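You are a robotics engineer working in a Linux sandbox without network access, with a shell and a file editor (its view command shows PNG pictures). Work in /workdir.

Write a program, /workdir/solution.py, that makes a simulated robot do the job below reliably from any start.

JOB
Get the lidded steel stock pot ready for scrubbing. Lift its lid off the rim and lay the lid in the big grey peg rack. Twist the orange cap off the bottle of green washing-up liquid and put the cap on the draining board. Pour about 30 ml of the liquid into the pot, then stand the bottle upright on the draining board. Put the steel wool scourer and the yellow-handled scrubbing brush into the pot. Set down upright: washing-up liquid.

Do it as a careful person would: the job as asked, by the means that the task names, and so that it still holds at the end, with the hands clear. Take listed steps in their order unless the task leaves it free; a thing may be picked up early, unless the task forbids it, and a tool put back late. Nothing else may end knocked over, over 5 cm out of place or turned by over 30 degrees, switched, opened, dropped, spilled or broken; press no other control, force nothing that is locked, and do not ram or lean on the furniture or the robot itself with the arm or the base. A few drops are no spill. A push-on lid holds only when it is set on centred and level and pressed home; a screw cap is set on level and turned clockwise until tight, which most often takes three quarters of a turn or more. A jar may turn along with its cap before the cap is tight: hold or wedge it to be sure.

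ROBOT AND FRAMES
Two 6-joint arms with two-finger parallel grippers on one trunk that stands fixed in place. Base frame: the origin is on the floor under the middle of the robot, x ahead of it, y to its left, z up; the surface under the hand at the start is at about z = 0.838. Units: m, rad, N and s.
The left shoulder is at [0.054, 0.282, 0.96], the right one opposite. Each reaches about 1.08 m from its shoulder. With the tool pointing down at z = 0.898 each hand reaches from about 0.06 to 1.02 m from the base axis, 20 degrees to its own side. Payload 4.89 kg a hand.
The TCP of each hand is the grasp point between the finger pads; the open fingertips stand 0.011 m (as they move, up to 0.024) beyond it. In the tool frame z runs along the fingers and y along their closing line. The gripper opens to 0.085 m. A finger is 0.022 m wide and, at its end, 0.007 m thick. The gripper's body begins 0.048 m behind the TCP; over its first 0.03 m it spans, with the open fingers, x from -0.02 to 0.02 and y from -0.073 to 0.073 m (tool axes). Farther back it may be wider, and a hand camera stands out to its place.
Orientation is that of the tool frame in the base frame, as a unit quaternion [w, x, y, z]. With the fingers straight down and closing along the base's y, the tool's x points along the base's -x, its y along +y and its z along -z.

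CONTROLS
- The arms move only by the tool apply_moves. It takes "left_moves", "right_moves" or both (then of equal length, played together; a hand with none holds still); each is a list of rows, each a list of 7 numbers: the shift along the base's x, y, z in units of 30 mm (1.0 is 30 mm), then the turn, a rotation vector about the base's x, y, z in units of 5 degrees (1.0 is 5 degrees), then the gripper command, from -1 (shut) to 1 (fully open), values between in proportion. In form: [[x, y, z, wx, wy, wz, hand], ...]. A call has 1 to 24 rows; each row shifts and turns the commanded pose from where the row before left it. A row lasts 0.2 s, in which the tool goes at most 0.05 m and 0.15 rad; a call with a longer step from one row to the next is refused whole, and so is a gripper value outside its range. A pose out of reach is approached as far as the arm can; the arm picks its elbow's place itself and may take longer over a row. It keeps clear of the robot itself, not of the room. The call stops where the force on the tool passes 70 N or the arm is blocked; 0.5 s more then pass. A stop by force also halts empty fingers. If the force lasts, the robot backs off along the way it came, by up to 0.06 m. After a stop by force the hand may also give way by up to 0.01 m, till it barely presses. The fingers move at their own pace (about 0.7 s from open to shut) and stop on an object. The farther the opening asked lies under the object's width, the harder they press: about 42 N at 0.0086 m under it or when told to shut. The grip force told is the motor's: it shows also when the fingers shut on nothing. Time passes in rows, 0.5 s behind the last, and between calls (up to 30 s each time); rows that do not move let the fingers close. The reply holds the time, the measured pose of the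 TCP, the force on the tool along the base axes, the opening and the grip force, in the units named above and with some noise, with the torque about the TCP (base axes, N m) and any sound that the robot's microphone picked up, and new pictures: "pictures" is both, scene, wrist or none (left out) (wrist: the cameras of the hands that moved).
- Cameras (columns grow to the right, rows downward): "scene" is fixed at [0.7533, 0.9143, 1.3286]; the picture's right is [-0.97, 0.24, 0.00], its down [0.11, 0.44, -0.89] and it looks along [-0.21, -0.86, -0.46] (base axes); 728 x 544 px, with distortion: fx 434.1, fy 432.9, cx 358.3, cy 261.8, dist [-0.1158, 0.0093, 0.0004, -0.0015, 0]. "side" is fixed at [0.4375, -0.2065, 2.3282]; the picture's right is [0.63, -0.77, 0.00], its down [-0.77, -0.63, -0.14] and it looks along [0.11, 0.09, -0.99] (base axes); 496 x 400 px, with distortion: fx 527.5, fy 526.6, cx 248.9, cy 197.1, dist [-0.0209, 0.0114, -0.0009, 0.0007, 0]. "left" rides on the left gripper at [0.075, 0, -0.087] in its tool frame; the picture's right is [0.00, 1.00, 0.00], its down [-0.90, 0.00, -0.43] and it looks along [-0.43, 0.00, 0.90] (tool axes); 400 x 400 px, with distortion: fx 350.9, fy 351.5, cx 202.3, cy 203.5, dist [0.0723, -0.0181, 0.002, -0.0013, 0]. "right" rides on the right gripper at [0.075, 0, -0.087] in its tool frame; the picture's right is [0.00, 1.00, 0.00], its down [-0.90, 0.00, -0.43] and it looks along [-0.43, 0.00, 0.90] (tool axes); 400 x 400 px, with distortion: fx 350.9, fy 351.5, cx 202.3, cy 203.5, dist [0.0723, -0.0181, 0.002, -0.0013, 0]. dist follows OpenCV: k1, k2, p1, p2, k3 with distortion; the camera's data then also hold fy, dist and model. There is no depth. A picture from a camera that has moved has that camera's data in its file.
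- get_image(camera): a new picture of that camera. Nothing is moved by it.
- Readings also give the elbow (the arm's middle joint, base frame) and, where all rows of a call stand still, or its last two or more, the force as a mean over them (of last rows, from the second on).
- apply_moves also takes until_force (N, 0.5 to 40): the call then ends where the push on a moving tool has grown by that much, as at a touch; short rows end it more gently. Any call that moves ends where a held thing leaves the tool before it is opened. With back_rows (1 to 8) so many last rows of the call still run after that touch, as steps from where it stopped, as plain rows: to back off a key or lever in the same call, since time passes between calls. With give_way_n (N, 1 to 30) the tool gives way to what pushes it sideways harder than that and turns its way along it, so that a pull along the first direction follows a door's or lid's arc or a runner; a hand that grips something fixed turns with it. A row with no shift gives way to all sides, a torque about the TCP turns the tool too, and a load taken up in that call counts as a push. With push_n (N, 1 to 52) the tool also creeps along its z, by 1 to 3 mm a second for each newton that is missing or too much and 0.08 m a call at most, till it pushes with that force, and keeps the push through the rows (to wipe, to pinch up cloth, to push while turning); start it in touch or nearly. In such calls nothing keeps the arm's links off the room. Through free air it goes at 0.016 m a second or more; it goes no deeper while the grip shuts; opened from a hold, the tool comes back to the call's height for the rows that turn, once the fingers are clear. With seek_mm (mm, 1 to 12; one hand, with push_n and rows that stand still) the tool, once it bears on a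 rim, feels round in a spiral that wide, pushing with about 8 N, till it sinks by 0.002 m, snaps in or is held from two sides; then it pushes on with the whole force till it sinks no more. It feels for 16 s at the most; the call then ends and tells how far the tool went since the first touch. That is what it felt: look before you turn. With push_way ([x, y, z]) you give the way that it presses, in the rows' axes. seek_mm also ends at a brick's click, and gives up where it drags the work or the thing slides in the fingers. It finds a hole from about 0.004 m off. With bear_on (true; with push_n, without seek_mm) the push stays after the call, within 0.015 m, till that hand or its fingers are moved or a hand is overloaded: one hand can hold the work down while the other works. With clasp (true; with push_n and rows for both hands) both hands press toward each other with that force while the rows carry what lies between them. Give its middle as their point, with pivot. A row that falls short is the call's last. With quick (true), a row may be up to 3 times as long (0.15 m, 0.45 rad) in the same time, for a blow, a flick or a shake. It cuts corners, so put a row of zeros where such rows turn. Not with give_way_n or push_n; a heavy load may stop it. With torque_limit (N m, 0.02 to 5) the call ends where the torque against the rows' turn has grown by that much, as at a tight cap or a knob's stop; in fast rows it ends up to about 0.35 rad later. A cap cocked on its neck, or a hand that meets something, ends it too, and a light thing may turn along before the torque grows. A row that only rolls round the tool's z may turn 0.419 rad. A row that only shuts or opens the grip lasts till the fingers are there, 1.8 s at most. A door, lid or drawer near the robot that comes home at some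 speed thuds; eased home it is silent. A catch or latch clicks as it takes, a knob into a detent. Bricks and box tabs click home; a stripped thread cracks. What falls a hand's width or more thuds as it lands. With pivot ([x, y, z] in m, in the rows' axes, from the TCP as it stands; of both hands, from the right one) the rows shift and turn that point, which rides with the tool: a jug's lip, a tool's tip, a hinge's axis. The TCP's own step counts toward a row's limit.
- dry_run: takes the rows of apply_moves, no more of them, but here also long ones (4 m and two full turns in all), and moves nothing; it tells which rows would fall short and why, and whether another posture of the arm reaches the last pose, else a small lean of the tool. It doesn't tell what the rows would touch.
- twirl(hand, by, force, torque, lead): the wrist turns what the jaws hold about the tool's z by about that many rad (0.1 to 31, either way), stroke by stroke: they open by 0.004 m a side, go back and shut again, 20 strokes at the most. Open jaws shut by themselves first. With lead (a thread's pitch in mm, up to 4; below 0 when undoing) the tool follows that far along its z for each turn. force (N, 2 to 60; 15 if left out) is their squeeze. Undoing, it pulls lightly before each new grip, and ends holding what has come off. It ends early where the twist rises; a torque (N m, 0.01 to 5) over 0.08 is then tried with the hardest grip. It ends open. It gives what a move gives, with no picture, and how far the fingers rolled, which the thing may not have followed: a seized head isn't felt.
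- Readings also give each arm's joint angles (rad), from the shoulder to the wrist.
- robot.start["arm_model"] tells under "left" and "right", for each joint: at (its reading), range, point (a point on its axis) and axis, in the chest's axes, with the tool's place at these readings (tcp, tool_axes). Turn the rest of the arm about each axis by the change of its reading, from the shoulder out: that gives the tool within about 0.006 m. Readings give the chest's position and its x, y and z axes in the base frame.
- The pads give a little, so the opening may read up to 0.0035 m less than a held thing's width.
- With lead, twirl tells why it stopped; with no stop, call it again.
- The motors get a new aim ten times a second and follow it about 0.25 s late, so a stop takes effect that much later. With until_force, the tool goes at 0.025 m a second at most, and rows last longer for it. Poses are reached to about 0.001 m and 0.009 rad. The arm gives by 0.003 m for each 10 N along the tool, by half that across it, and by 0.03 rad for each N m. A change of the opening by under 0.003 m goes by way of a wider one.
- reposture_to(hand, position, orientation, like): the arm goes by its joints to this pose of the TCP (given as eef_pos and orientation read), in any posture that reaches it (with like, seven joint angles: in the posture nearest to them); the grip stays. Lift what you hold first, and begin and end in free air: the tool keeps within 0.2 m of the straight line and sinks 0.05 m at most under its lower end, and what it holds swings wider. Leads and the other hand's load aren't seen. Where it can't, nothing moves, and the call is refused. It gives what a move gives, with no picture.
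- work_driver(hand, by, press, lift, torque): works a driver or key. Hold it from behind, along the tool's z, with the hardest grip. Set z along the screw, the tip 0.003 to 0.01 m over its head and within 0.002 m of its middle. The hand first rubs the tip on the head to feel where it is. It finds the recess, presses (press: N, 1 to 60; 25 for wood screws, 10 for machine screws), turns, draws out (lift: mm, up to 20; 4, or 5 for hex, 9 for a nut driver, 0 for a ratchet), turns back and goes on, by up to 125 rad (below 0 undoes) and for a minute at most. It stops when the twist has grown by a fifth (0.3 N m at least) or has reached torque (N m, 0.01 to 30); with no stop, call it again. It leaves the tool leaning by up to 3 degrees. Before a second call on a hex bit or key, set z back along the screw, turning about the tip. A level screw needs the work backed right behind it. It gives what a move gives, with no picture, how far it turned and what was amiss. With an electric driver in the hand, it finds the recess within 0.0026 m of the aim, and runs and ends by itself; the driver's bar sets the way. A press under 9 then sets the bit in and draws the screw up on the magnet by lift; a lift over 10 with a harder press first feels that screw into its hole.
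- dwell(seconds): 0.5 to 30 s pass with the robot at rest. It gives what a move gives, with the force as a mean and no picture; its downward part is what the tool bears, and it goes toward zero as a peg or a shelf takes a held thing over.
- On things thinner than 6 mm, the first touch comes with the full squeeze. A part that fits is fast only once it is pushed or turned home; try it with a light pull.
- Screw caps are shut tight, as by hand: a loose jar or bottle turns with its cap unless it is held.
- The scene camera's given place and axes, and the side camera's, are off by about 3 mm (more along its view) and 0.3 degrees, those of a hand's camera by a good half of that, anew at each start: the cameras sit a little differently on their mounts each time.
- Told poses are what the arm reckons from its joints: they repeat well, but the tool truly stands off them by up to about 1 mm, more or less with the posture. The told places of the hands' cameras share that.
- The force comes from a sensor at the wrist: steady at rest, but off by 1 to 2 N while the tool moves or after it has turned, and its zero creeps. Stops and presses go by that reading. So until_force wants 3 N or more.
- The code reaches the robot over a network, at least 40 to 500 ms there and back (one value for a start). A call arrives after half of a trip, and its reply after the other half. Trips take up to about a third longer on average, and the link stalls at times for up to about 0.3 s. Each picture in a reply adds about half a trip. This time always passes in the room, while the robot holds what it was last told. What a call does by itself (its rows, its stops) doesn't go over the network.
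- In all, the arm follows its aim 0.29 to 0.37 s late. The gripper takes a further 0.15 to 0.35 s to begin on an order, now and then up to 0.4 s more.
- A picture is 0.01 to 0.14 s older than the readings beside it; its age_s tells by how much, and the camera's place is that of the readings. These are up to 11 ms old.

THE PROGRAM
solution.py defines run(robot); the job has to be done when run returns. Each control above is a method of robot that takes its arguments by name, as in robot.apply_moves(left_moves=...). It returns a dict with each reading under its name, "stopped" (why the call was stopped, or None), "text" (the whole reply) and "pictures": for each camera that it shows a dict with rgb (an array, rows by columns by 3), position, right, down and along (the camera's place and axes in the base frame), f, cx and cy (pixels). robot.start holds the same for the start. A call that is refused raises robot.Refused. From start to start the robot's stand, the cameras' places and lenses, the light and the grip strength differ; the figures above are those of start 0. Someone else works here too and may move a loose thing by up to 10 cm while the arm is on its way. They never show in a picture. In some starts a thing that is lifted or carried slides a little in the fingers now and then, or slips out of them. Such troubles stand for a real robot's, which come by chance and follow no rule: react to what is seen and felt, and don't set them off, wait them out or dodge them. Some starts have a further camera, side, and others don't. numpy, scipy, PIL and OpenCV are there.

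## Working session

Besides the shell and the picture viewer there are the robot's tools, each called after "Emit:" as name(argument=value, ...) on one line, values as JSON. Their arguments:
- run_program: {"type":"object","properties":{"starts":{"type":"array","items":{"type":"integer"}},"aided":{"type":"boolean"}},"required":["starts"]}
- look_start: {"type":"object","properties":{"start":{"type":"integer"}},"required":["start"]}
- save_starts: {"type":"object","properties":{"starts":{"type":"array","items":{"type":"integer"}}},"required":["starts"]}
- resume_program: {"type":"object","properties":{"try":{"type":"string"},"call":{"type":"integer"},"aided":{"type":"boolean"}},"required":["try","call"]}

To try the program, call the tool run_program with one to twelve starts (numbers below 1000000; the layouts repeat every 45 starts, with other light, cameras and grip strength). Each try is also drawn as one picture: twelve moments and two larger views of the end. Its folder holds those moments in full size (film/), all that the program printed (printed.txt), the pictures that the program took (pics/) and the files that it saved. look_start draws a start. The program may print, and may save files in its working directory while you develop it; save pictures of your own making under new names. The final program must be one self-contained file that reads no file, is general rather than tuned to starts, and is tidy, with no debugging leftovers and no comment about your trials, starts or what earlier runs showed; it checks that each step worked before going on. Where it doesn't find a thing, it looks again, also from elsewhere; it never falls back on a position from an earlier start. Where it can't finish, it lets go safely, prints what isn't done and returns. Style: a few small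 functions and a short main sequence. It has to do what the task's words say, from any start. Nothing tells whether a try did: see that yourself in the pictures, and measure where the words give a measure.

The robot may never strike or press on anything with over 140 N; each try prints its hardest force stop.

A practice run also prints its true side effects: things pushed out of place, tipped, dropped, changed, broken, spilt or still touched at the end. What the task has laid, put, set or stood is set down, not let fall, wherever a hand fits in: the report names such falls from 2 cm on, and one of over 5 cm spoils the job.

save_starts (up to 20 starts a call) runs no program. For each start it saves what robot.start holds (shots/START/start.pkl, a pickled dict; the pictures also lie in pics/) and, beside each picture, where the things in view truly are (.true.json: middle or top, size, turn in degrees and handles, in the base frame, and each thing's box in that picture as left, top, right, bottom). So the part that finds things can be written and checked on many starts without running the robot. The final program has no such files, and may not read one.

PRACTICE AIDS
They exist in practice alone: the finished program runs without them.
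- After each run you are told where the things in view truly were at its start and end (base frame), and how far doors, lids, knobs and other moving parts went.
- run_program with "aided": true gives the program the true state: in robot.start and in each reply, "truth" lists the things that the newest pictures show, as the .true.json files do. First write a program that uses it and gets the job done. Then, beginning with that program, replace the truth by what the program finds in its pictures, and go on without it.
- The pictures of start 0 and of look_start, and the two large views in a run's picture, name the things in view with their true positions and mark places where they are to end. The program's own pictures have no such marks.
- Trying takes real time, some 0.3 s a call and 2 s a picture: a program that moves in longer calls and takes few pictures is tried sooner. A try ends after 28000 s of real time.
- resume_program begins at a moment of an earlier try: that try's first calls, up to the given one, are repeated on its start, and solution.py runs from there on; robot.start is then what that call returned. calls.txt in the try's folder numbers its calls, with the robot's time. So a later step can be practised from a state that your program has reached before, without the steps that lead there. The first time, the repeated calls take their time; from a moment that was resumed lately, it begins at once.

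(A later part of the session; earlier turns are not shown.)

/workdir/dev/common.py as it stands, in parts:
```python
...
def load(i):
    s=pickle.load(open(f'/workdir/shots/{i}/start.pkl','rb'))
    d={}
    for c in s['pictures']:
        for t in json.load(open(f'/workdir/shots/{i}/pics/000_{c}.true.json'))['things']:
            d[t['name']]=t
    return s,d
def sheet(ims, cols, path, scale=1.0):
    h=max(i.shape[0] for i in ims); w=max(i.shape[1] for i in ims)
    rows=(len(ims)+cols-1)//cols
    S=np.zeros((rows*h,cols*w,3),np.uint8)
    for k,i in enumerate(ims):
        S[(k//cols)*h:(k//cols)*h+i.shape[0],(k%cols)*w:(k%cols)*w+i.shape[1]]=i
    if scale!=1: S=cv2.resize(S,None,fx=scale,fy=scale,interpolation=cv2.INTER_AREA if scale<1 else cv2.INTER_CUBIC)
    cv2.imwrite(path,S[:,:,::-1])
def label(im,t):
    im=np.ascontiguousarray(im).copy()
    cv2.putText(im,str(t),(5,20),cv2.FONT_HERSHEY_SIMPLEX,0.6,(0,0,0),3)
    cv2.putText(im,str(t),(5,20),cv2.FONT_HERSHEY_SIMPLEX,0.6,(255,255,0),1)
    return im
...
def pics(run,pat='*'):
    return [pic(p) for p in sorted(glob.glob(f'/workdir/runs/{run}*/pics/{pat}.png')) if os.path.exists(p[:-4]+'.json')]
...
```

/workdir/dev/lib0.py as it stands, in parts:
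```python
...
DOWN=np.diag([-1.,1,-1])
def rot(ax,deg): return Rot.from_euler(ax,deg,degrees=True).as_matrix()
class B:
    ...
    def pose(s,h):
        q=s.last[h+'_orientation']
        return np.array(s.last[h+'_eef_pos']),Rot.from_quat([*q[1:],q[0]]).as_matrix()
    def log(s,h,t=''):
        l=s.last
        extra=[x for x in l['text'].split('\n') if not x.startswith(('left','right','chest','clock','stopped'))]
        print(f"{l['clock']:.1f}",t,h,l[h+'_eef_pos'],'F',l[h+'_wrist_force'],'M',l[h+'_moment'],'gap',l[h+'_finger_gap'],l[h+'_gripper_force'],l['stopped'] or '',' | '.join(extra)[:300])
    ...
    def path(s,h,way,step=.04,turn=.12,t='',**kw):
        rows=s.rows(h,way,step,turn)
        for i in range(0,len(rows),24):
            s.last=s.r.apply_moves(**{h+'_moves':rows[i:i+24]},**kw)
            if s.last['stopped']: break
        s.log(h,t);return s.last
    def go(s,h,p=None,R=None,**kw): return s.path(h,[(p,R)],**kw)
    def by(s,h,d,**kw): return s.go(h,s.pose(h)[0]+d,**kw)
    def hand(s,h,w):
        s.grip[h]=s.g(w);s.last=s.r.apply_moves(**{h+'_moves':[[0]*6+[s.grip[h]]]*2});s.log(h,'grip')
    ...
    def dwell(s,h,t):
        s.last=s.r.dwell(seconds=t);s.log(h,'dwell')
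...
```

```bash
cd /workdir; for r in runs/*; do echo $r; ls $r/pics | grep png | tr '\n' ' '; echo; done; cat runs/008_start0/printed.txt | tail -60; ls shots/0/pics; ls view
```

```text
runs/002_start0
000_left.png 000_right.png 000_scene.png 000_side.png 002_right.png 004_right.png 007_right.png 009_right.png 013_left.png 015_left.png 016_left.png 018_left.png 025_left.png 029_left.png 031_left.png 036_left.png 037_scene.png 041_left.png 043_scene.png 048_left.png 
runs/003_start0
050_left.png 054_left.png 056_left.png 059_right.png 063_left.png 064_right.png 066_left.png 067_right.png 070_right.png 074_right.png 077_right.png 078_scene.png 
runs/004_start0
083_right.png 089_right.png 095_left.png 101_right.png 104_right.png 106_right.png 108_right.png 110_right.png 113_right.png 115_right.png 117_right.png 118_left.png 120_right.png 123_right.png 124_left.png 126_right.png 128_right.png 129_left.png 131_right.png 133_right.png 135_left.png 136_scene.png 139_right.png 145_left.png 
runs/005_start0
098_left.png 107_right.png 109_right.png 112_right.png 114_right.png 116_right.png 119_right.png 121_right.png 123_right.png 125_right.png 127_right.png 130_right.png 132_right.png 134_right.png 136_right.png 137_scene.png 140_right.png 150_left.png 153_left.png 
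runs/006_start0
137_right.png 139_right.png 141_right.png 143_right.png 145_right.png 147_right.png 148_scene.png 150_right.png 152_right.png 154_right.png 156_right.png 163_left.png 166_left.png 169_left.png 
runs/007_start0
136_right.png 138_right.png 140_right.png 142_right.png 144_right.png 146_right.png 148_right.png 151_right.png 153_right.png 159_right.png 161_right.png 164_right.png 167_right.png 171_left.png 
runs/008_start0
172_left.png 175_right.png 178_left.png 180_left.png 183_left.png 184_scene.png 186_left.png 188_left.png 190_left.png 192_left.png 195_scene.png 197_left.png 199_left.png 202_right.png 205_right.png 207_right.png 208_scene.png 210_right.png 213_right.png 215_right.png 217_scene.png 219_right.png 221_right.png 224_left.png 228_left.png 231_left.png 233_left.png 235_left.png 237_left.png 240_scene.png 242_left.png 244_left.png 
   T steel wool scourer [0.8, 0.01, 0.854] 0.0 0 {}
246.4 grip left [0.7998, 0.0114, 0.8659] F [-0.2, 0.1, 0.0] M [-0.01, -0.01, 0.01] gap 0.0648 41.4  
   T steel wool scourer [0.8, 0.01, 0.854] 0.0 0 {}
248.1  left [0.8007, 0.0245, 0.9697] F [0.4, 0.1, -0.6] M [-0.02, 0.06, -0.02] gap 0.0648 41.9  
   T steel wool scourer [0.801, 0.023, 0.959] 1.0 0 {}
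251.8  left [0.62, 0.2998, 0.8003] F [-0.4, 0.2, 0.6] M [-0.03, -0.03, 0.01] gap 0.0648 41.3  
255.6  left [0.6206, 0.2656, 0.6198] F [0.3, 0.2, -0.3] M [-0.03, 0.05, -0.01] gap 0.0648 41.2  
258.5  left [0.6198, 0.2631, 0.5849] F [0.1, 0.6, 0.1] M [-0.02, -0.03, 0.02] gap 0.0648 41.7 stopped in row 2 (left hand): the force on the tool changed by as much as was asked; the commanded pose now lies on the row's line, as far along as the tool got 
   T stock pot [0.605, 0.316, 0.65] 0.0 3 {}
   T steel wool scourer [0.619, 0.261, 0.574] 0.0 2 {}
   T stock pot None 0.0 None {'top': [0.609, 0.319, 0.559]}
260.6 grip left [0.6199, 0.2632, 0.5852] F [-1.0, 1.3, 0.3] M [-0.08, -0.12, -0.02] gap 0.0853 0.0  
   T stock pot [0.607, 0.307, 0.65] -1.0 3 {}
   T steel wool scourer [0.622, 0.254, 0.572] 2.0 5 {}
   T stock pot None -1.0 None {'top': [0.61, 0.311, 0.559]}
264.4  left [0.6196, 0.35, 1.0492] F [-1.0, -0.2, 0.0] M [0.04, -0.16, -0.02] gap 0.0853 0.2  
   T stock pot [0.606, 0.308, 0.65] -1.0 3 {}
   T steel wool scourer [0.604, 0.262, 0.574] 5.0 3 {}
   T stock pot None -1.0 None {'top': [0.61, 0.312, 0.559]}
266.5 grip right [0.5001, -0.3595, 1.1502] F [0.1, -0.1, -0.1] M [0.02, 0.0, 0.01] gap 0.0454 0.0  
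272.0  right [0.6518, -0.406, 1.0625] F [-3.3, 0.4, -3.5] M [-0.03, -0.51, -0.08] gap 0.0454 0.0  
275.9  right [0.7122, -0.4047, 1.0265] F [0.2, -0.1, 0.0] M [0.0, 0.01, 0.02] gap 0.0454 0.0  
278.9  right [0.7557, -0.4045, 1.0025] F [0.2, -0.3, 0.1] M [0.02, 0.02, 0.03] gap 0.0454 0.1  
   T scrubbing brush [0.76, -0.417, 0.967] -90.0 0 {}
281.3 grip right [0.7556, -0.4045, 1.0027] F [0.2, 0.1, 0.8] M [0.01, -0.03, 0.0] gap 0.0216 41.4  
   T scrubbing brush [0.76, -0.417, 0.967] -90.0 0 {}
283.0  right [0.744, -0.4061, 1.0143] F [0.1, 0.2, -1.7] M [-0.02, -0.05, -0.03] gap 0.0216 41.8  
285.0  right [0.6954, -0.4041, 1.0324] F [0.7, 0.1, -1.4] M [0.0, 0.01, 0.0] gap 0.0216 42.2  
   T scrubbing brush [0.699, -0.416, 0.997] -90.0 0 {}
290.3  right [0.5199, 0.0448, 0.9447] F [0.0, 1.1, -0.3] M [-0.04, 0.1, -0.11] gap 0.0212 42.2  
   T scrubbing brush [0.518, 0.032, 0.909] -110.0 4 {}
292.8  right [0.5198, 0.0445, 0.9191] F [0.2, 0.1, 0.0] M [-0.05, -0.01, 0.02] gap 0.0209 41.6 stopped in row 2 (right hand): the force on the tool changed by as much as was asked; the commanded pose now lies on the row's line, as far along as the tool got 
294.8 grip right [0.5197, 0.0445, 0.9192] F [0.0, -0.3, 0.1] M [0.02, 0.01, 0.03] gap 0.0446 0.0  
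   T scrubbing brush [0.518, 0.032, 0.882] -110.0 0 {}
296.7  right [0.4539, 0.0683, 0.9592] F [0.5, 0.2, 0.0] M [0.0, 0.02, -0.05] gap 0.0446 0.1  
   T scrubbing brush [0.518, 0.032, 0.882] -110.0 0 {}
299.8  right [0.3995, -0.1994, 1.2002] F [0.5, 2.5, 1.0] M [-0.34, 0.01, 0.02] gap 0.0446 0.0  
305.0  left [0.5239, 0.0399, 1.0503] F [-1.4, 3.7, -1.7] M [-0.45, -0.15, -0.01] gap 0.0853 0.0  
307.0 grip left [0.5242, 0.0403, 1.0501] F [-1.4, 3.3, -1.4] M [-0.39, -0.16, -0.01] gap 0.0601 0.1  
308.4  left [0.5207, 0.0412, 0.9656] F [-1.7, 3.6, -1.3] M [-0.43, -0.19, -0.01] gap 0.0601 0.0  
311.6  left [0.5214, 0.041, 0.9128] F [0.2, 0.3, 0.8] M [-0.05, 0.02, 0.01] gap 0.0601 0.1  
313.4 grip left [0.5214, 0.041, 0.913] F [0.1, 0.3, 0.8] M [-0.06, 0.0, -0.01] gap 0.0256 41.7  
314.9  left [0.5211, 0.0406, 0.9625] F [0.1, -0.2, -1.5] M [0.06, 0.0, -0.01] gap 0.0256 41.4  
   T scrubbing brush [0.518, 0.031, 0.931] -110.0 0 {}
320.7  left [0.6159, 0.3404, 0.8594] F [0.5, -3.6, 1.1] M [0.42, 0.03, 0.0] gap 0.0256 41.8  
324.2  left [0.6182, 0.3452, 0.6797] F [0.2, -3.7, 1.2] M [0.43, -0.03, 0.0] gap 0.0256 42.0  
327.2  left [0.6175, 0.3489, 0.6397] F [0.2, -0.4, -1.6] M [0.04, 0.04, -0.01] gap 0.0256 41.5 stopped in row 2 (left hand): the force on the tool changed by as much as was asked; the commanded pose now lies on the row's line, as far along as the tool got 
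   T stock pot [0.605, 0.309, 0.65] -1.0 3 {}
   T stock pot None -1.0 None {'top': [0.61, 0.311, 0.559]}
   T scrubbing brush [0.626, 0.351, 0.609] 0.0 4 {}
329.1 grip left [0.6177, 0.349, 0.64] F [0.3, 0.2, -0.5] M [-0.04, 0.05, -0.01] gap 0.0504 0.0  
   T stock pot [0.605, 0.309, 0.65] -1.0 3 {}
   T steel wool scourer [0.601, 0.249, 0.572] -145.0 3 {}
   T stock pot None -1.0 None {'top': [0.61, 0.311, 0.559]}
   T scrubbing brush [0.624, 0.35, 0.603] -2.0 3 {}
332.1  left [0.6004, 0.3201, 0.9498] F [-0.3, -0.2, -0.7] M [0.02, 0.0, 0.0] gap 0.0504 0.1  
   T stock pot [0.605, 0.309, 0.65] -1.0 3 {}
   T steel wool scourer [0.593, 0.24, 0.571] -172.0 3 {}
   T stock pot None -1.0 None {'top': [0.61, 0.311, 0.559]}
   T scrubbing brush [0.624, 0.35, 0.603] -2.0 3 {}
000_left.json
000_left.png
000_left.true.json
000_right.json
000_right.png
000_right.true.json
000_scene.json
000_scene.png
000_scene.true.json
000_side.json
000_side.png
000_side.true.json
c2.png
crops.png
scenes.png
sides.png
```

View /workdir/start0/pics/000_scene.png

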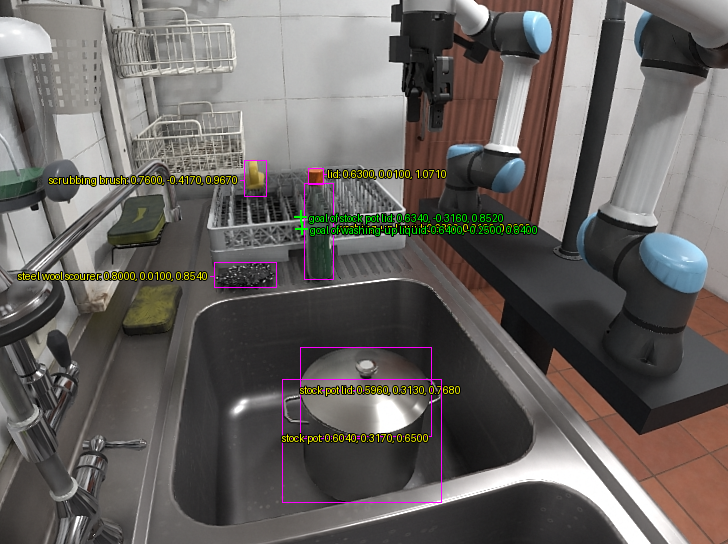

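```bash
cd /workdir/dev; python3 -c "
from common import *
ps=[p for p in pics('002')+pics('003') if 'scene' not in p['name'] and 'side' not in p['name']]
sheet([label(p['rgb'],p['name']) for p in ps[:28]],7,'../view/a.png',0.7)
ps=[p for p in pics('008') if 'scene' not in p['name'] and 'side' not in p['name']]
sheet([label(p['rgb'],p['name']) for p in ps[:28]],7,'../view/b.png',0.7)
"
```

```text
(no output)
```

View /workdir/view/a.png

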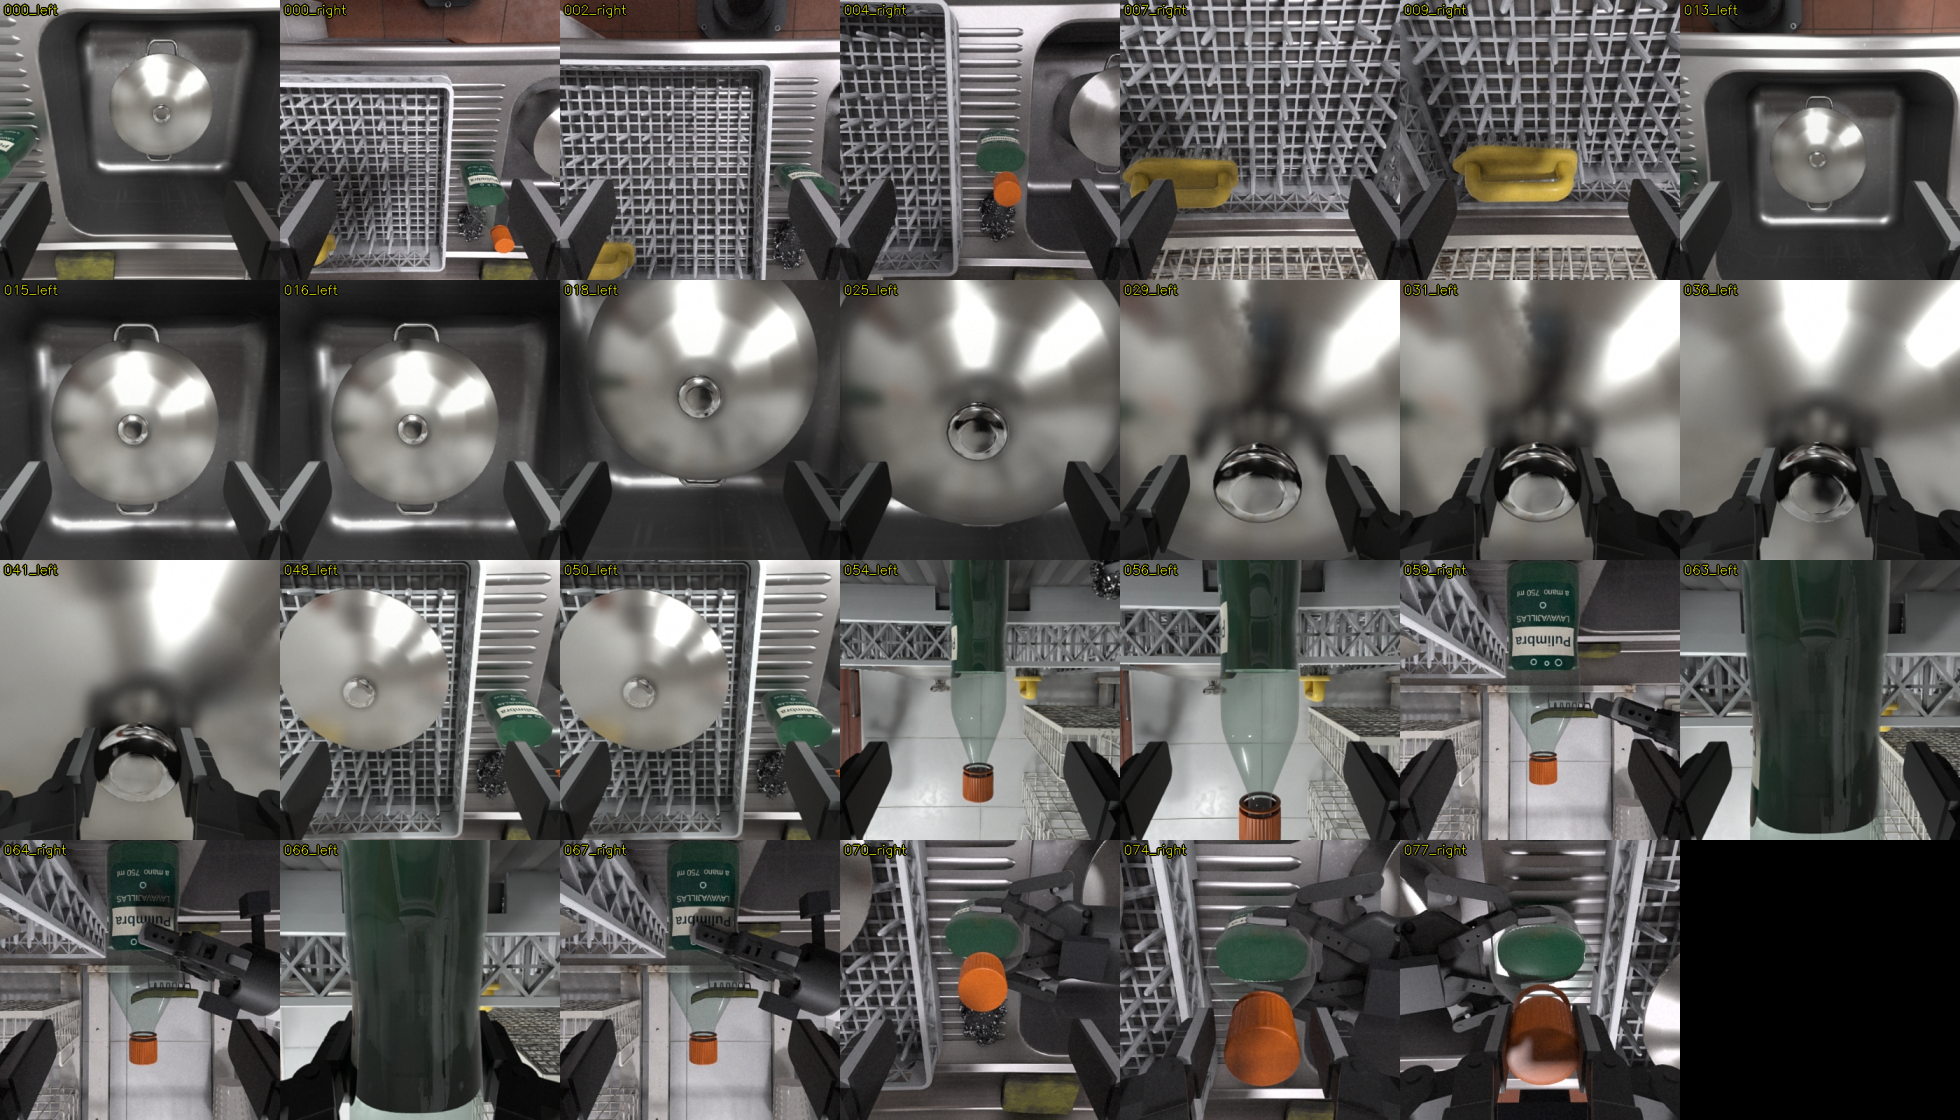

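View /workdir/view/b.png

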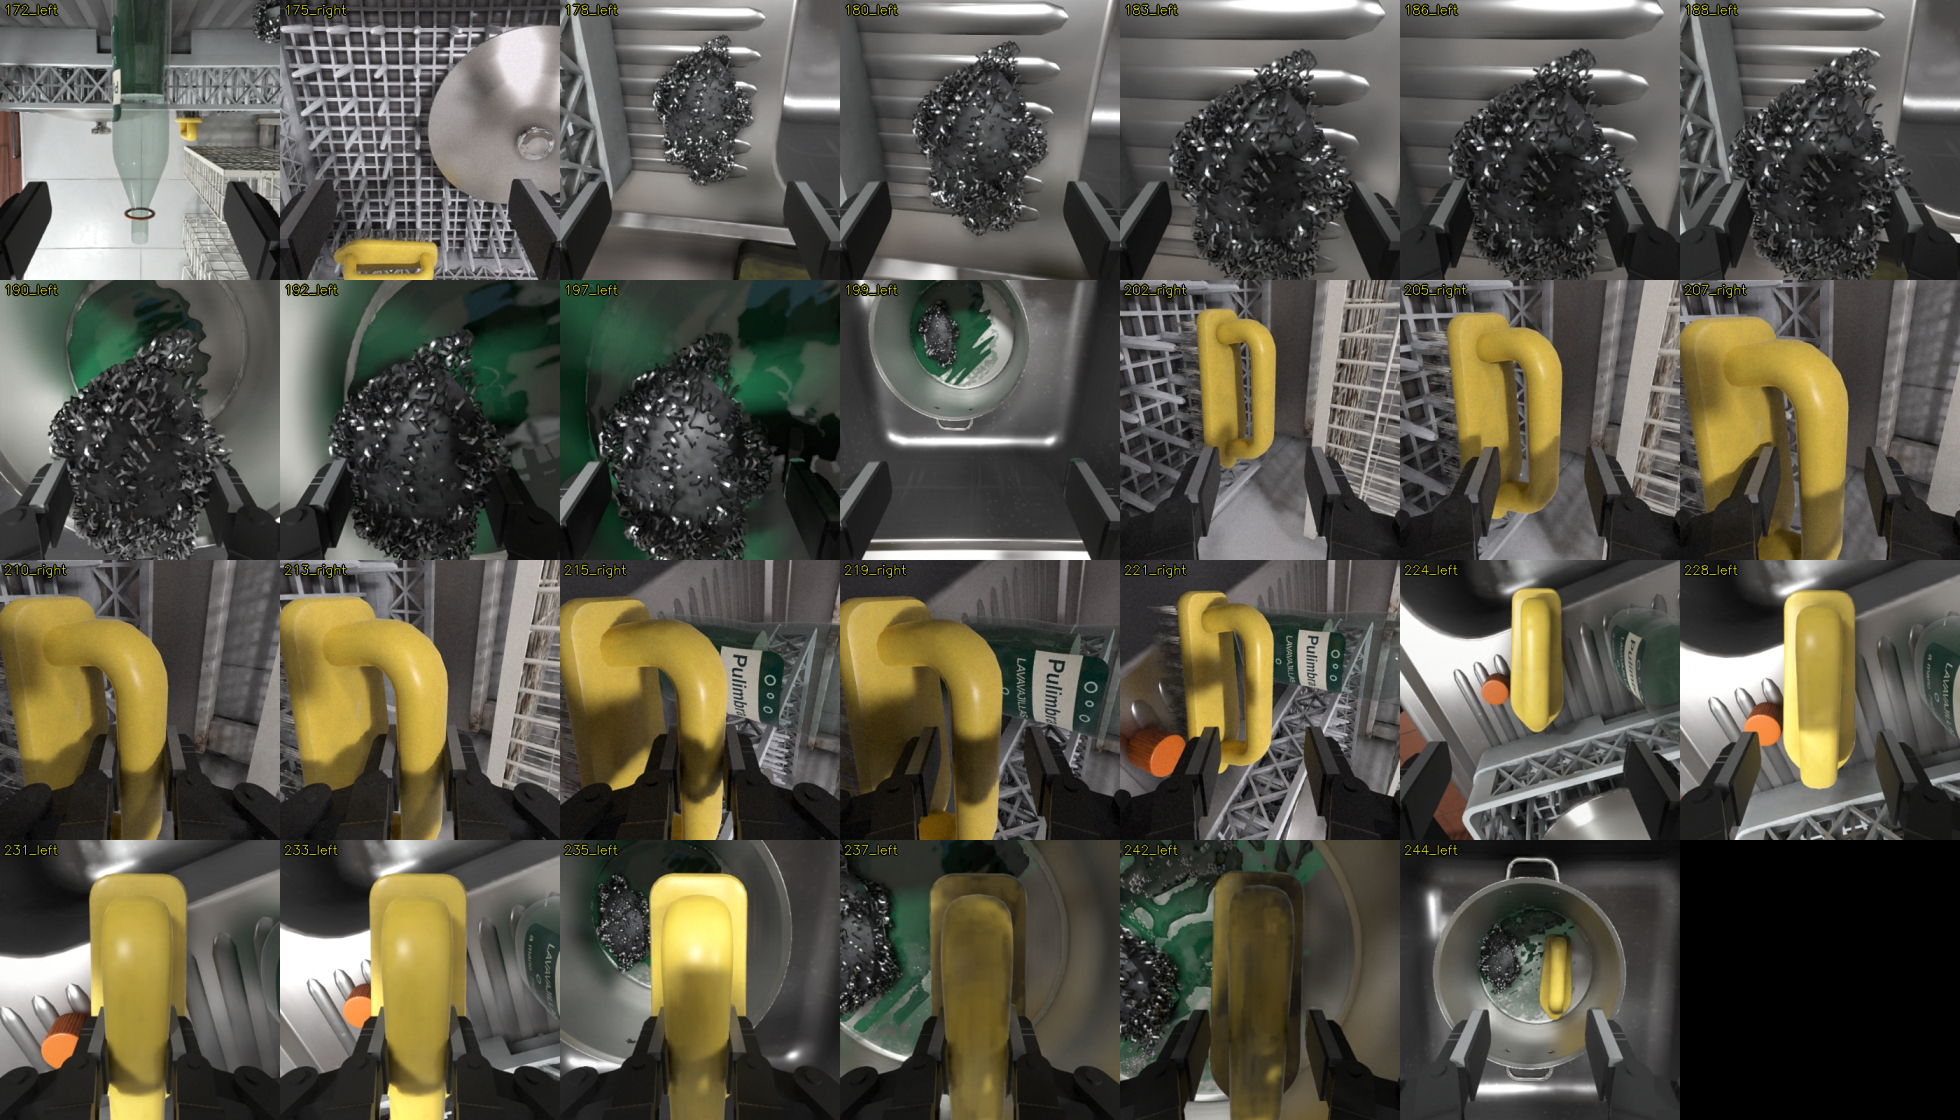

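```bash
cd /workdir/dev; python3 -c "
from common import *
ims=[]
for i in range(14):
    s,d=load(i)
    for c in ('left','right'): ims.append(label(s['pictures'][c]['rgb'],f'{i} {c}'))
sheet(ims,7,'../view/a.png',0.62)
s,d=load(1)
for k,v in d.items(): print(k,v)
print({k:(v if k!='rgb' else v.dtype) for k,v in s['pictures']['left'].items()})
"; cat ../runs/003_start0/calls.txt | tail -32; ls -la --time-style=full-iso ../runs/003_start0/pics/*.png ../runs/002_start0/pics/*.png | awk '{print $7,$9}'
```

```text
stock pot lid {'name': 'stock pot lid', 'centre': [0.596, 0.413, 0.768], 'size': [0.245, 0.245, 0.06], 'yaw': -90.0, 'tilt': 3, 'foot_top_z': [0.728, 0.808], 'handles': [[0.594, 0.412, 0.792]], 'box': [244, 85, 312, 146]}
grey peg rack {'name': 'grey peg rack', 'centre': [0.634, -0.216, 0.891], 'size': [0.5, 0.5, 0.102], 'yaw': -90.0, 'tilt': 0, 'foot_top_z': [0.84, 0.942], 'handles': [[0.634, 0.028, 0.934], [0.634, -0.46, 0.934], [0.39, -0.216, 0.934]], 'box': [121, 180, 348, 403]}
washing-up liquid {'name': 'washing-up liquid', 'centre': [0.63, 0.11, 0.96], 'size': [0.086, 0.057, 0.241], 'yaw': -90.0, 'tilt': 0, 'foot_top_z': [0.84, 1.081], 'box': [257, 157, 281, 199]}
stock pot {'name': 'stock pot', 'centre': [0.604, 0.417, 0.65], 'size': [0.308, 0.243, 0.191], 'yaw': 0.0, 'tilt': 3, 'foot_top_z': [0.543, 0.757], 'handles': [[0.751, 0.415, 0.723], [0.451, 0.415, 0.707]], 'box': [237, 104, 321, 164]}
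draining board {'name': 'draining board', 'top': [0.64, -0.15, 0.84], 'size': [0.6, 0.44], 'yaw': -90.0}
steel wool scourer {'name': 'steel wool scourer', 'centre': [0.8, 0.11, 0.854], 'size': [0.112, 0.066, 0.029], 'yaw': 0.0, 'tilt': 0, 'foot_top_z': [0.84, 0.869], 'box': [301, 185, 344, 212]}
scrubbing brush {'name': 'scrubbing brush', 'centre': [0.76, -0.317, 0.967], 'size': [0.163, 0.063, 0.084], 'yaw': -90.0, 'tilt': 0, 'foot_top_z': [0.925, 1.009], 'handles': [[0.76, -0.307, 1.0]], 'box': [261, 306, 293, 374]}
lid {'name': 'lid', 'centre': [0.63, 0.11, 1.071], 'size': [0.033, 0.033, 0.026], 'yaw': -90.0, 'tilt': 0, 'foot_top_z': [1.058, 1.084], 'box': [265, 149, 278, 165]}
{'position': array([0.3302, 0.2456, 1.3581]), 'right': array([ 0.0004,  1.    , -0.0026]), 'down': array([0.9019, 0.0008, 0.432 ]), 'along': array([ 0.432 , -0.0025, -0.9019]), 'f': 350.9, 'cx': 202.3, 'cy': 203.5, 'fy': 351.5, 'dist': array([ 0.0723, -0.0181,  0.002 , -0.0013,  0.    ]), 'model': 'radial', 'age_s': 0.036, 'rgb': dtype('uint8')}
31 39.8 s get_image
32 41.6 s dwell
33 45.7 s apply_moves
34 45.9 s get_image
35 50.1 s apply_moves
36 50.3 s get_image
37 52.1 s dwell
38 54.1 s apply_moves
39 56.2 s apply_moves
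40 56.4 s get_image
41 62.1 s apply_moves
42 65.3 s apply_moves
43 65.5 s get_image
44 66.8 s apply_moves
45 67.0 s get_image
46 70.2 s apply_moves
47 70.4 s get_image
48 71.7 s apply_moves
49 75.3 s apply_moves
50 75.5 s get_image
51 75.8 s get_image
52 78.3 s apply_moves
53 78.5 s get_image
54 78.7 s get_image
55 82.4 s apply_moves
56 82.6 s get_image
57 84.5 s apply_moves
58 87.8 s apply_moves
59 88.0 s get_image
60 112.4 s twirl
61 112.6 s get_image
62 112.8 s get_image
00:00:00.000000000 ../runs/002_start0/pics/000_left.png
00:00:00.000000000 ../runs/002_start0/pics/000_right.png
00:00:00.000000000 ../runs/002_start0/pics/000_scene.png
00:00:00.000000000 ../runs/002_start0/pics/000_side.png
00:00:00.000000000 ../runs/002_start0/pics/002_right.png
00:00:00.000000000 ../runs/002_start0/pics/004_right.png
00:00:00.000000000 ../runs/002_start0/pics/007_right.png
00:00:00.000000000 ../runs/002_start0/pics/009_right.png
00:00:00.000000000 ../runs/002_start0/pics/013_left.png
00:00:00.000000000 ../runs/002_start0/pics/015_left.png
00:00:00.000000000 ../runs/002_start0/pics/016_left.png
00:00:00.000000000 ../runs/002_start0/pics/018_left.png
00:00:00.000000000 ../runs/002_start0/pics/025_left.png
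00:00:00.000000000 ../runs/002_start0/pics/029_left.png
00:00:00.000000000 ../runs/002_start0/pics/031_left.png
00:00:00.000000000 ../runs/002_start0/pics/036_left.png
00:00:00.000000000 ../runs/002_start0/pics/037_scene.png
00:00:00.000000000 ../runs/002_start0/pics/041_left.png
00:00:00.000000000 ../runs/002_start0/pics/043_scene.png
00:00:00.000000000 ../runs/002_start0/pics/048_left.png
00:00:00.000000000 ../runs/003_start0/pics/050_left.png
00:00:00.000000000 ../runs/003_start0/pics/054_left.png
00:00:00.000000000 ../runs/003_start0/pics/056_left.png
00:00:00.000000000 ../runs/003_start0/pics/059_right.png
00:00:00.000000000 ../runs/003_start0/pics/063_left.png
00:00:00.000000000 ../runs/003_start0/pics/064_right.png
00:00:00.000000000 ../runs/003_start0/pics/066_left.png
00:00:00.000000000 ../runs/003_start0/pics/067_right.png
00:00:00.000000000 ../runs/003_start0/pics/070_right.png
00:00:00.000000000 ../runs/003_start0/pics/074_right.png
00:00:00.000000000 ../runs/003_start0/pics/077_right.png
00:00:00.000000000 ../runs/003_start0/pics/078_scene.png
```

View /workdir/view/a.png

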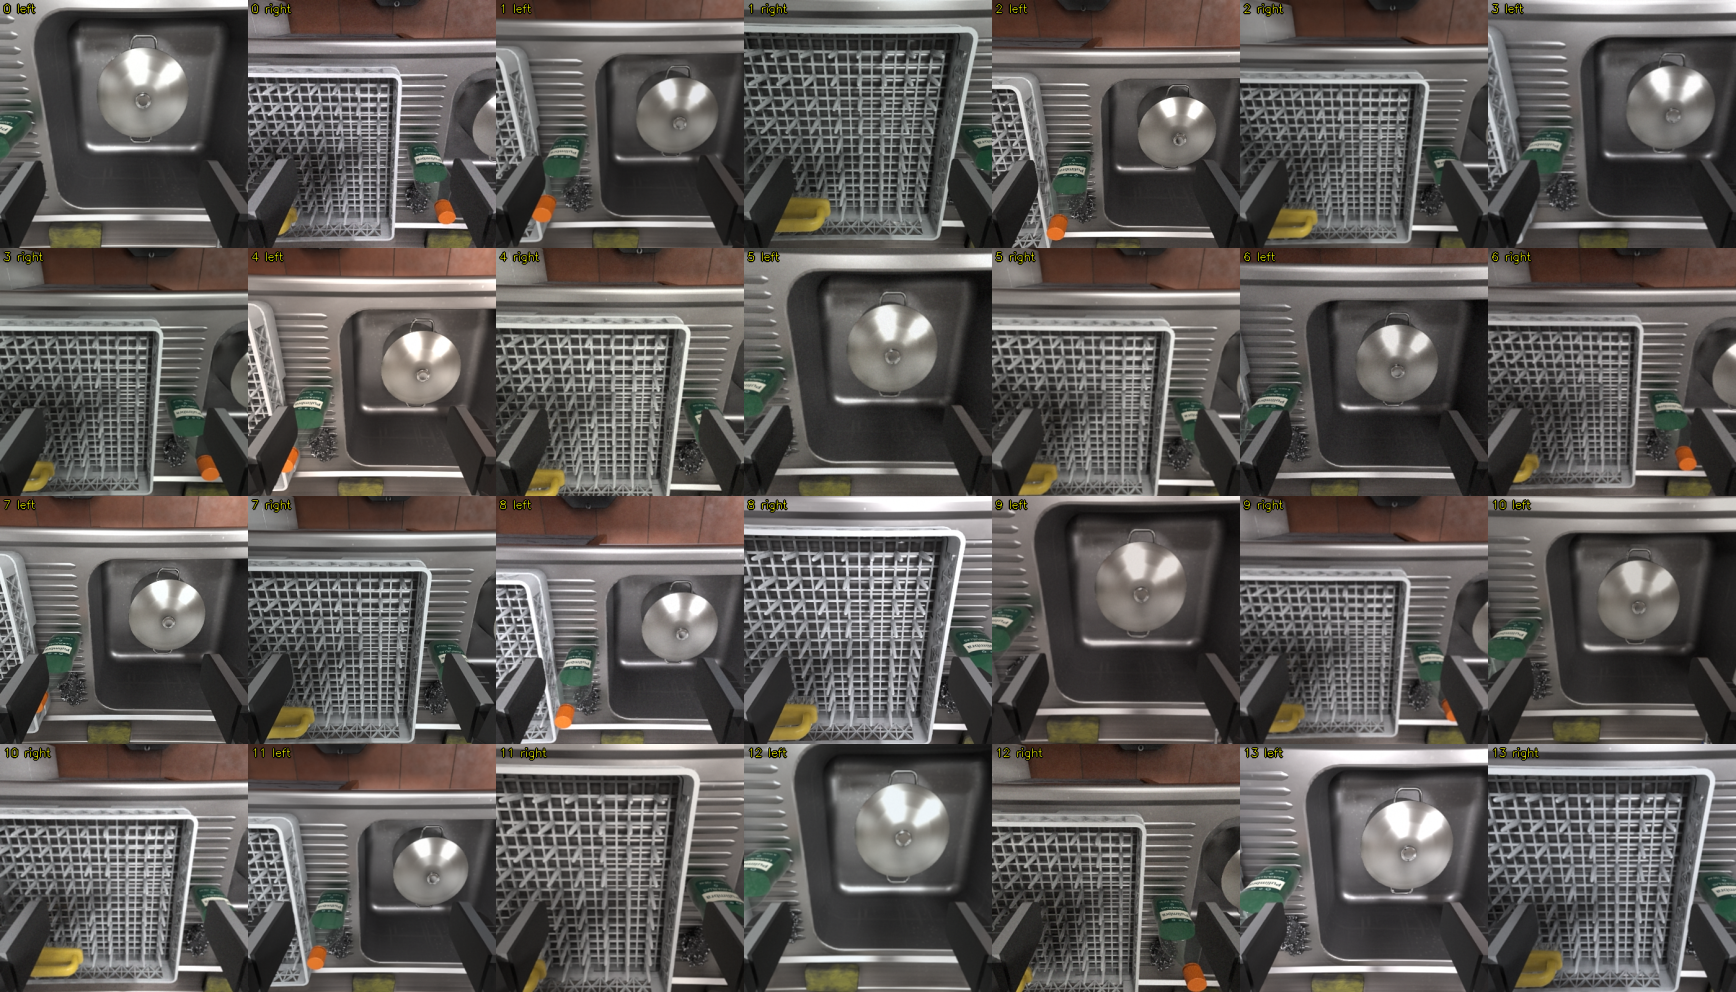

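```bash
cd /workdir/dev; cat > e8.py <<'EOF'
LID,POT,RACK,BOT,CAP,SC,BR='stock pot lid','stock pot','grey peg rack','washing-up liquid','lid','steel wool scourer','scrubbing brush'
def run(robot):
    b=B(robot);L,R='left','right';t0=time.time()
    S=rot('z',-90)@DOWN;H=rot('x',-70)@S
    W={}
    def upd(r,quiet=False):
        for t in r.get('truth',[]):
            if 'centre' not in t: continue
            o=W.get(t['name'])
            if o and (np.linalg.norm(np.subtract(o['centre'],t['centre']))>.0025 or abs(o['yaw']-t['yaw'])>1.5 or abs(o['tilt']-t['tilt'])>1.5):
                print('   MOVED',t['name'],o['centre'],o['yaw'],o['tilt'],'->',t['centre'],t['yaw'],t['tilt'])
            W[t['name']]=t
    def see(c): upd(robot.get_image(camera=c))
    def C(n): return np.array(W[n]['centre'])
    def Hd(n): return np.array(W[n]['handles'][0])
    def gap(h): return b.last[h+'_finger_gap']
    def mark(t): print('=====',t,'real',round(time.time()-t0))
    upd(robot.start)
    dy=C(RACK)[1]+.316;D=np.array([0,dy,0])
    b.go(R,[.45,-.12,1.33],rot('y',10)@DOWN);see(R)
    b.go(R,[.3,-.33,1.2],DOWN)
    b.go(L,[.47,.33,1.33],rot('y',10)@DOWN);see(L)
    mark('lid')
    for k in range(3):
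        if W[LID]['tilt']>15: break
        b.go(L,Hd(LID)+[-.015,0,.21],rot('y',15)@DOWN);see(L)
        b.go(L,Hd(LID)+[0,0,.12],rot('y',15)@DOWN);see(L)
        b.go(L,Hd(LID)+[0,0,.055],DOWN);see(L)
        b.go(L,Hd(LID)+[0,0,.04],DOWN)
        b.go(L,Hd(LID)+[0,0,.005],DOWN,until_force=8);see(L)
        b.hand(L,0);see(L)
        b.by(L,[0,0,.03],step=.015);see('scene')
        for w in ([.594,.312,.95],[.53,.3,1.19],[.5,-.15,1.19],[.54,-.22,1.02]):
            if gap(L)<.03: break
            b.go(L,D+w,DOWN);see('scene')
        if gap(L)>.03:
            b.by(L,[0,0,-.08],until_force=8);see('scene');b.hand(L,.085);b.by(L,[0,0,.1]);b.go(L,D+[.5,-.2,1.2],rot('y',15)@DOWN);see(L);break
        print('LOST lid',b.last['text']);b.hand(L,.085);b.dwell(L,1);see('scene');see(L)
    mark('bottle')
    b.path(L,[(D+[.5,.0,1.25],rot('y',10)@DOWN)]);see(L)
    b.path(L,[(D+[.5,.25,1.19],DOWN),(C(BOT)+[0,.19,.14],S),(C(BOT)+[0,.15,.04],H)]);see(L)
    b.go(L,C(BOT)+[0,.08,-.02],H);see(L)
    b.go(L,C(BOT)+[0,.07,-.038],H)
    b.go(L,C(BOT)+[0,.006,-.038],H,until_force=4);see('scene')
    b.hand(L,0);see(L)
    b.path(R,[(C(CAP)+[-.13,0,.1],DOWN),(C(CAP)+[0,0,.07],DOWN)]);see(R)
    b.hand(R,.05)
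    b.go(R,C(CAP)+[0,0,.007],DOWN,until_force=5)
    mark('twirl')
    b.last=robot.twirl(hand=R,by=-14,force=30,torque=2.0,lead=-3);b.log(R,'twirl');b.log(L);see(R);b.grip[R]=-1
    print(b.last['right_joint angles'],b.pose(R)[1][:,0])
    mark('cap')
    b.by(R,[0,0,.04],step=.01);see('scene')
    if gap(R)>.02:
        b.path(R,[(D+[.56,.01,1.13],rot('z',90)@DOWN)],turn=.14);see('scene')
        b.path(R,[(D+[.48,.02,1.05],DOWN),(D+[.445,.02,.89],DOWN)],turn=.14);see(R)
        b.by(R,[0,0,-.04],until_force=4)
    b.hand(R,.05);b.by(R,[0,0,.13]);see(R)
    V=rot('y',-65)@DOWN
    b.hand(R,.085)
    b.go(R,C(BOT)+[-.19,0,.06],V);see(R)
    mark('lift bottle')
    home=b.pose(L)[0]
    b.by(L,[0,0,.03],step=.015);see(R)
    b.by(L,[0,.2,.02]);see(R)
    b.go(L,home+[0,0,.015]);see(R)
    b.by(L,[0,0,-.03],until_force=5);b.hand(L,.085);see(R)
    b.path(L,[(home+[0,.075,.01],H),(home+[0,.145,.078],H)]);see(L)
    mark('brush')
    b.path(L,[(D+[.63,.25,1.08],S),(D+[.6,.32,1.0],rot('y',15)@DOWN)]);see(L)
    b.path(R,[(D+[.42,-.05,1.15],DOWN),(D+[.5,-.36,1.17],DOWN)]);see(R)
    b.hand(R,.045)
    G=rot('y',-60)@S;z=G[:,2];K=rot('z',-20)@G
    for k in range(2):
        if W[BR]['tilt']>15: break
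        b.path(R,[(D+[.58,-.38,1.12],S),(Hd(BR)-.125*z,G)]);see(R)
        b.go(R,Hd(BR)-.06*z,G);see(R)
        b.go(R,Hd(BR)-.04*z,G)
        g=Hd(BR)-.005*z
        b.go(R,g,G,until_force=4);see(R)
        b.hand(R,0)
        b.go(R,g+[-.012,0,.012],G,until_force=6)
        b.go(R,g+[-.06,0,.03],G,step=.015);see(R)
        for w,Q in (([.6,-.38,1.12],G),([.5,-.2,1.14],G),([.51,.04,1.08],K),([.53,.045,.945],K)):
            if gap(R)<.012: break
            b.go(R,D+w,Q);see(R)
        if gap(R)>.012:
            b.by(R,[0,0,-.05],until_force=4);b.hand(R,.045);b.by(R,-.08*K[:,2],step=.02);see(R);break
        print('LOST brush',b.last['text']);b.hand(R,.045);b.dwell(R,1);see('scene');see(R)
    b.by(R,[0,0,.1]);b.go(R,[.4,-.2,1.2],S)
    mark('scourer')
    T=rot('x',-8)@DOWN;P=rot('x',-10)@rot('y',3)@DOWN
    for k in range(2):
        if C(SC)[2]<.8: break
        b.path(L,[(D+[.72,.18,1.08],DOWN),(C(SC)+[0,.09,.2],T)]);see(L)
        b.go(L,C(SC)+[0,.015,.116],T);see(L)
        b.go(L,C(SC)+[0,.008,.056],T);see(L)
        b.go(L,C(SC)+[0,.006,.045],T)
        b.go(L,C(SC)+[0,.001,.012],T,until_force=5);see(L)
        b.hand(L,0);b.by(L,[0,.015,.1]);see(L)
        for w,Q in ((D+[.78,.2,.97],DOWN),(C(POT)+[.016,-.017,.27],DOWN),(C(POT)+[.016,-.017,.15],DOWN),(C(POT)+[.016,-.03,.03],P),(C(POT)+[.016,-.045,-.04],P)):
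            if gap(L)<.02: break
            b.go(L,w,Q,step=.03);see('scene')
        if gap(L)>.02:
            b.by(L,[0,0,-.05],until_force=4);b.hand(L,.076);b.by(L,[0,.01,.05]);b.go(L,C(POT)+[.016,-.017,.15],DOWN);b.go(L,C(POT)+[-.015,0,.33],rot('y',15)@DOWN);see(L);break
        print('LOST scourer',b.last['text']);b.hand(L,.085);b.dwell(L,1);see('scene');see(L)
        b.go(L,[*b.pose(L)[0][:2],1.0])
    mark('brush2')
    b.hand(L,.06);P=rot('x',3)@rot('y',2)@DOWN
    for k in range(2):
        if W[BR]['tilt']>15 or not .87<C(BR)[2]<.9: break
        Q=rot('z',W[BR]['yaw']+90)@S
        b.path(L,[(D+[.52,.2,1.1],Q),(Hd(BR)+[0,0,.135],Q)]);see(L)
        b.go(L,Hd(BR)+[0,0,.04],Q);see(L)
        b.go(L,Hd(BR)+[0,0,-.002],Q,until_force=4);b.hand(L,0);b.by(L,[0,0,.05]);see(L)
        for w,Q in ((D+[.53,.22,1.0],Q),(C(POT)+[0,.023,.32],DOWN),(C(POT)+[.011,.023,.21],P),(C(POT)+[.014,.03,.02],P)):
            if gap(L)<.012: break
            b.go(L,w,Q,step=.03);see('scene')
        if gap(L)>.012:
            b.by(L,[0,0,-.06],until_force=4);b.hand(L,.05);b.by(L,[0,0,.16]);b.go(L,C(POT)+[-.015,0,.33],rot('y',15)@DOWN);see(L);break
        print('LOST brush',b.last['text']);b.hand(L,.06);b.dwell(L,1);see('scene');see(L)
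        b.go(L,[*b.pose(L)[0][:2],1.0])
    see('scene');mark('end')
EOF
cat lib0.py e8.py > ../solution.py
```

```text
(no output)
```

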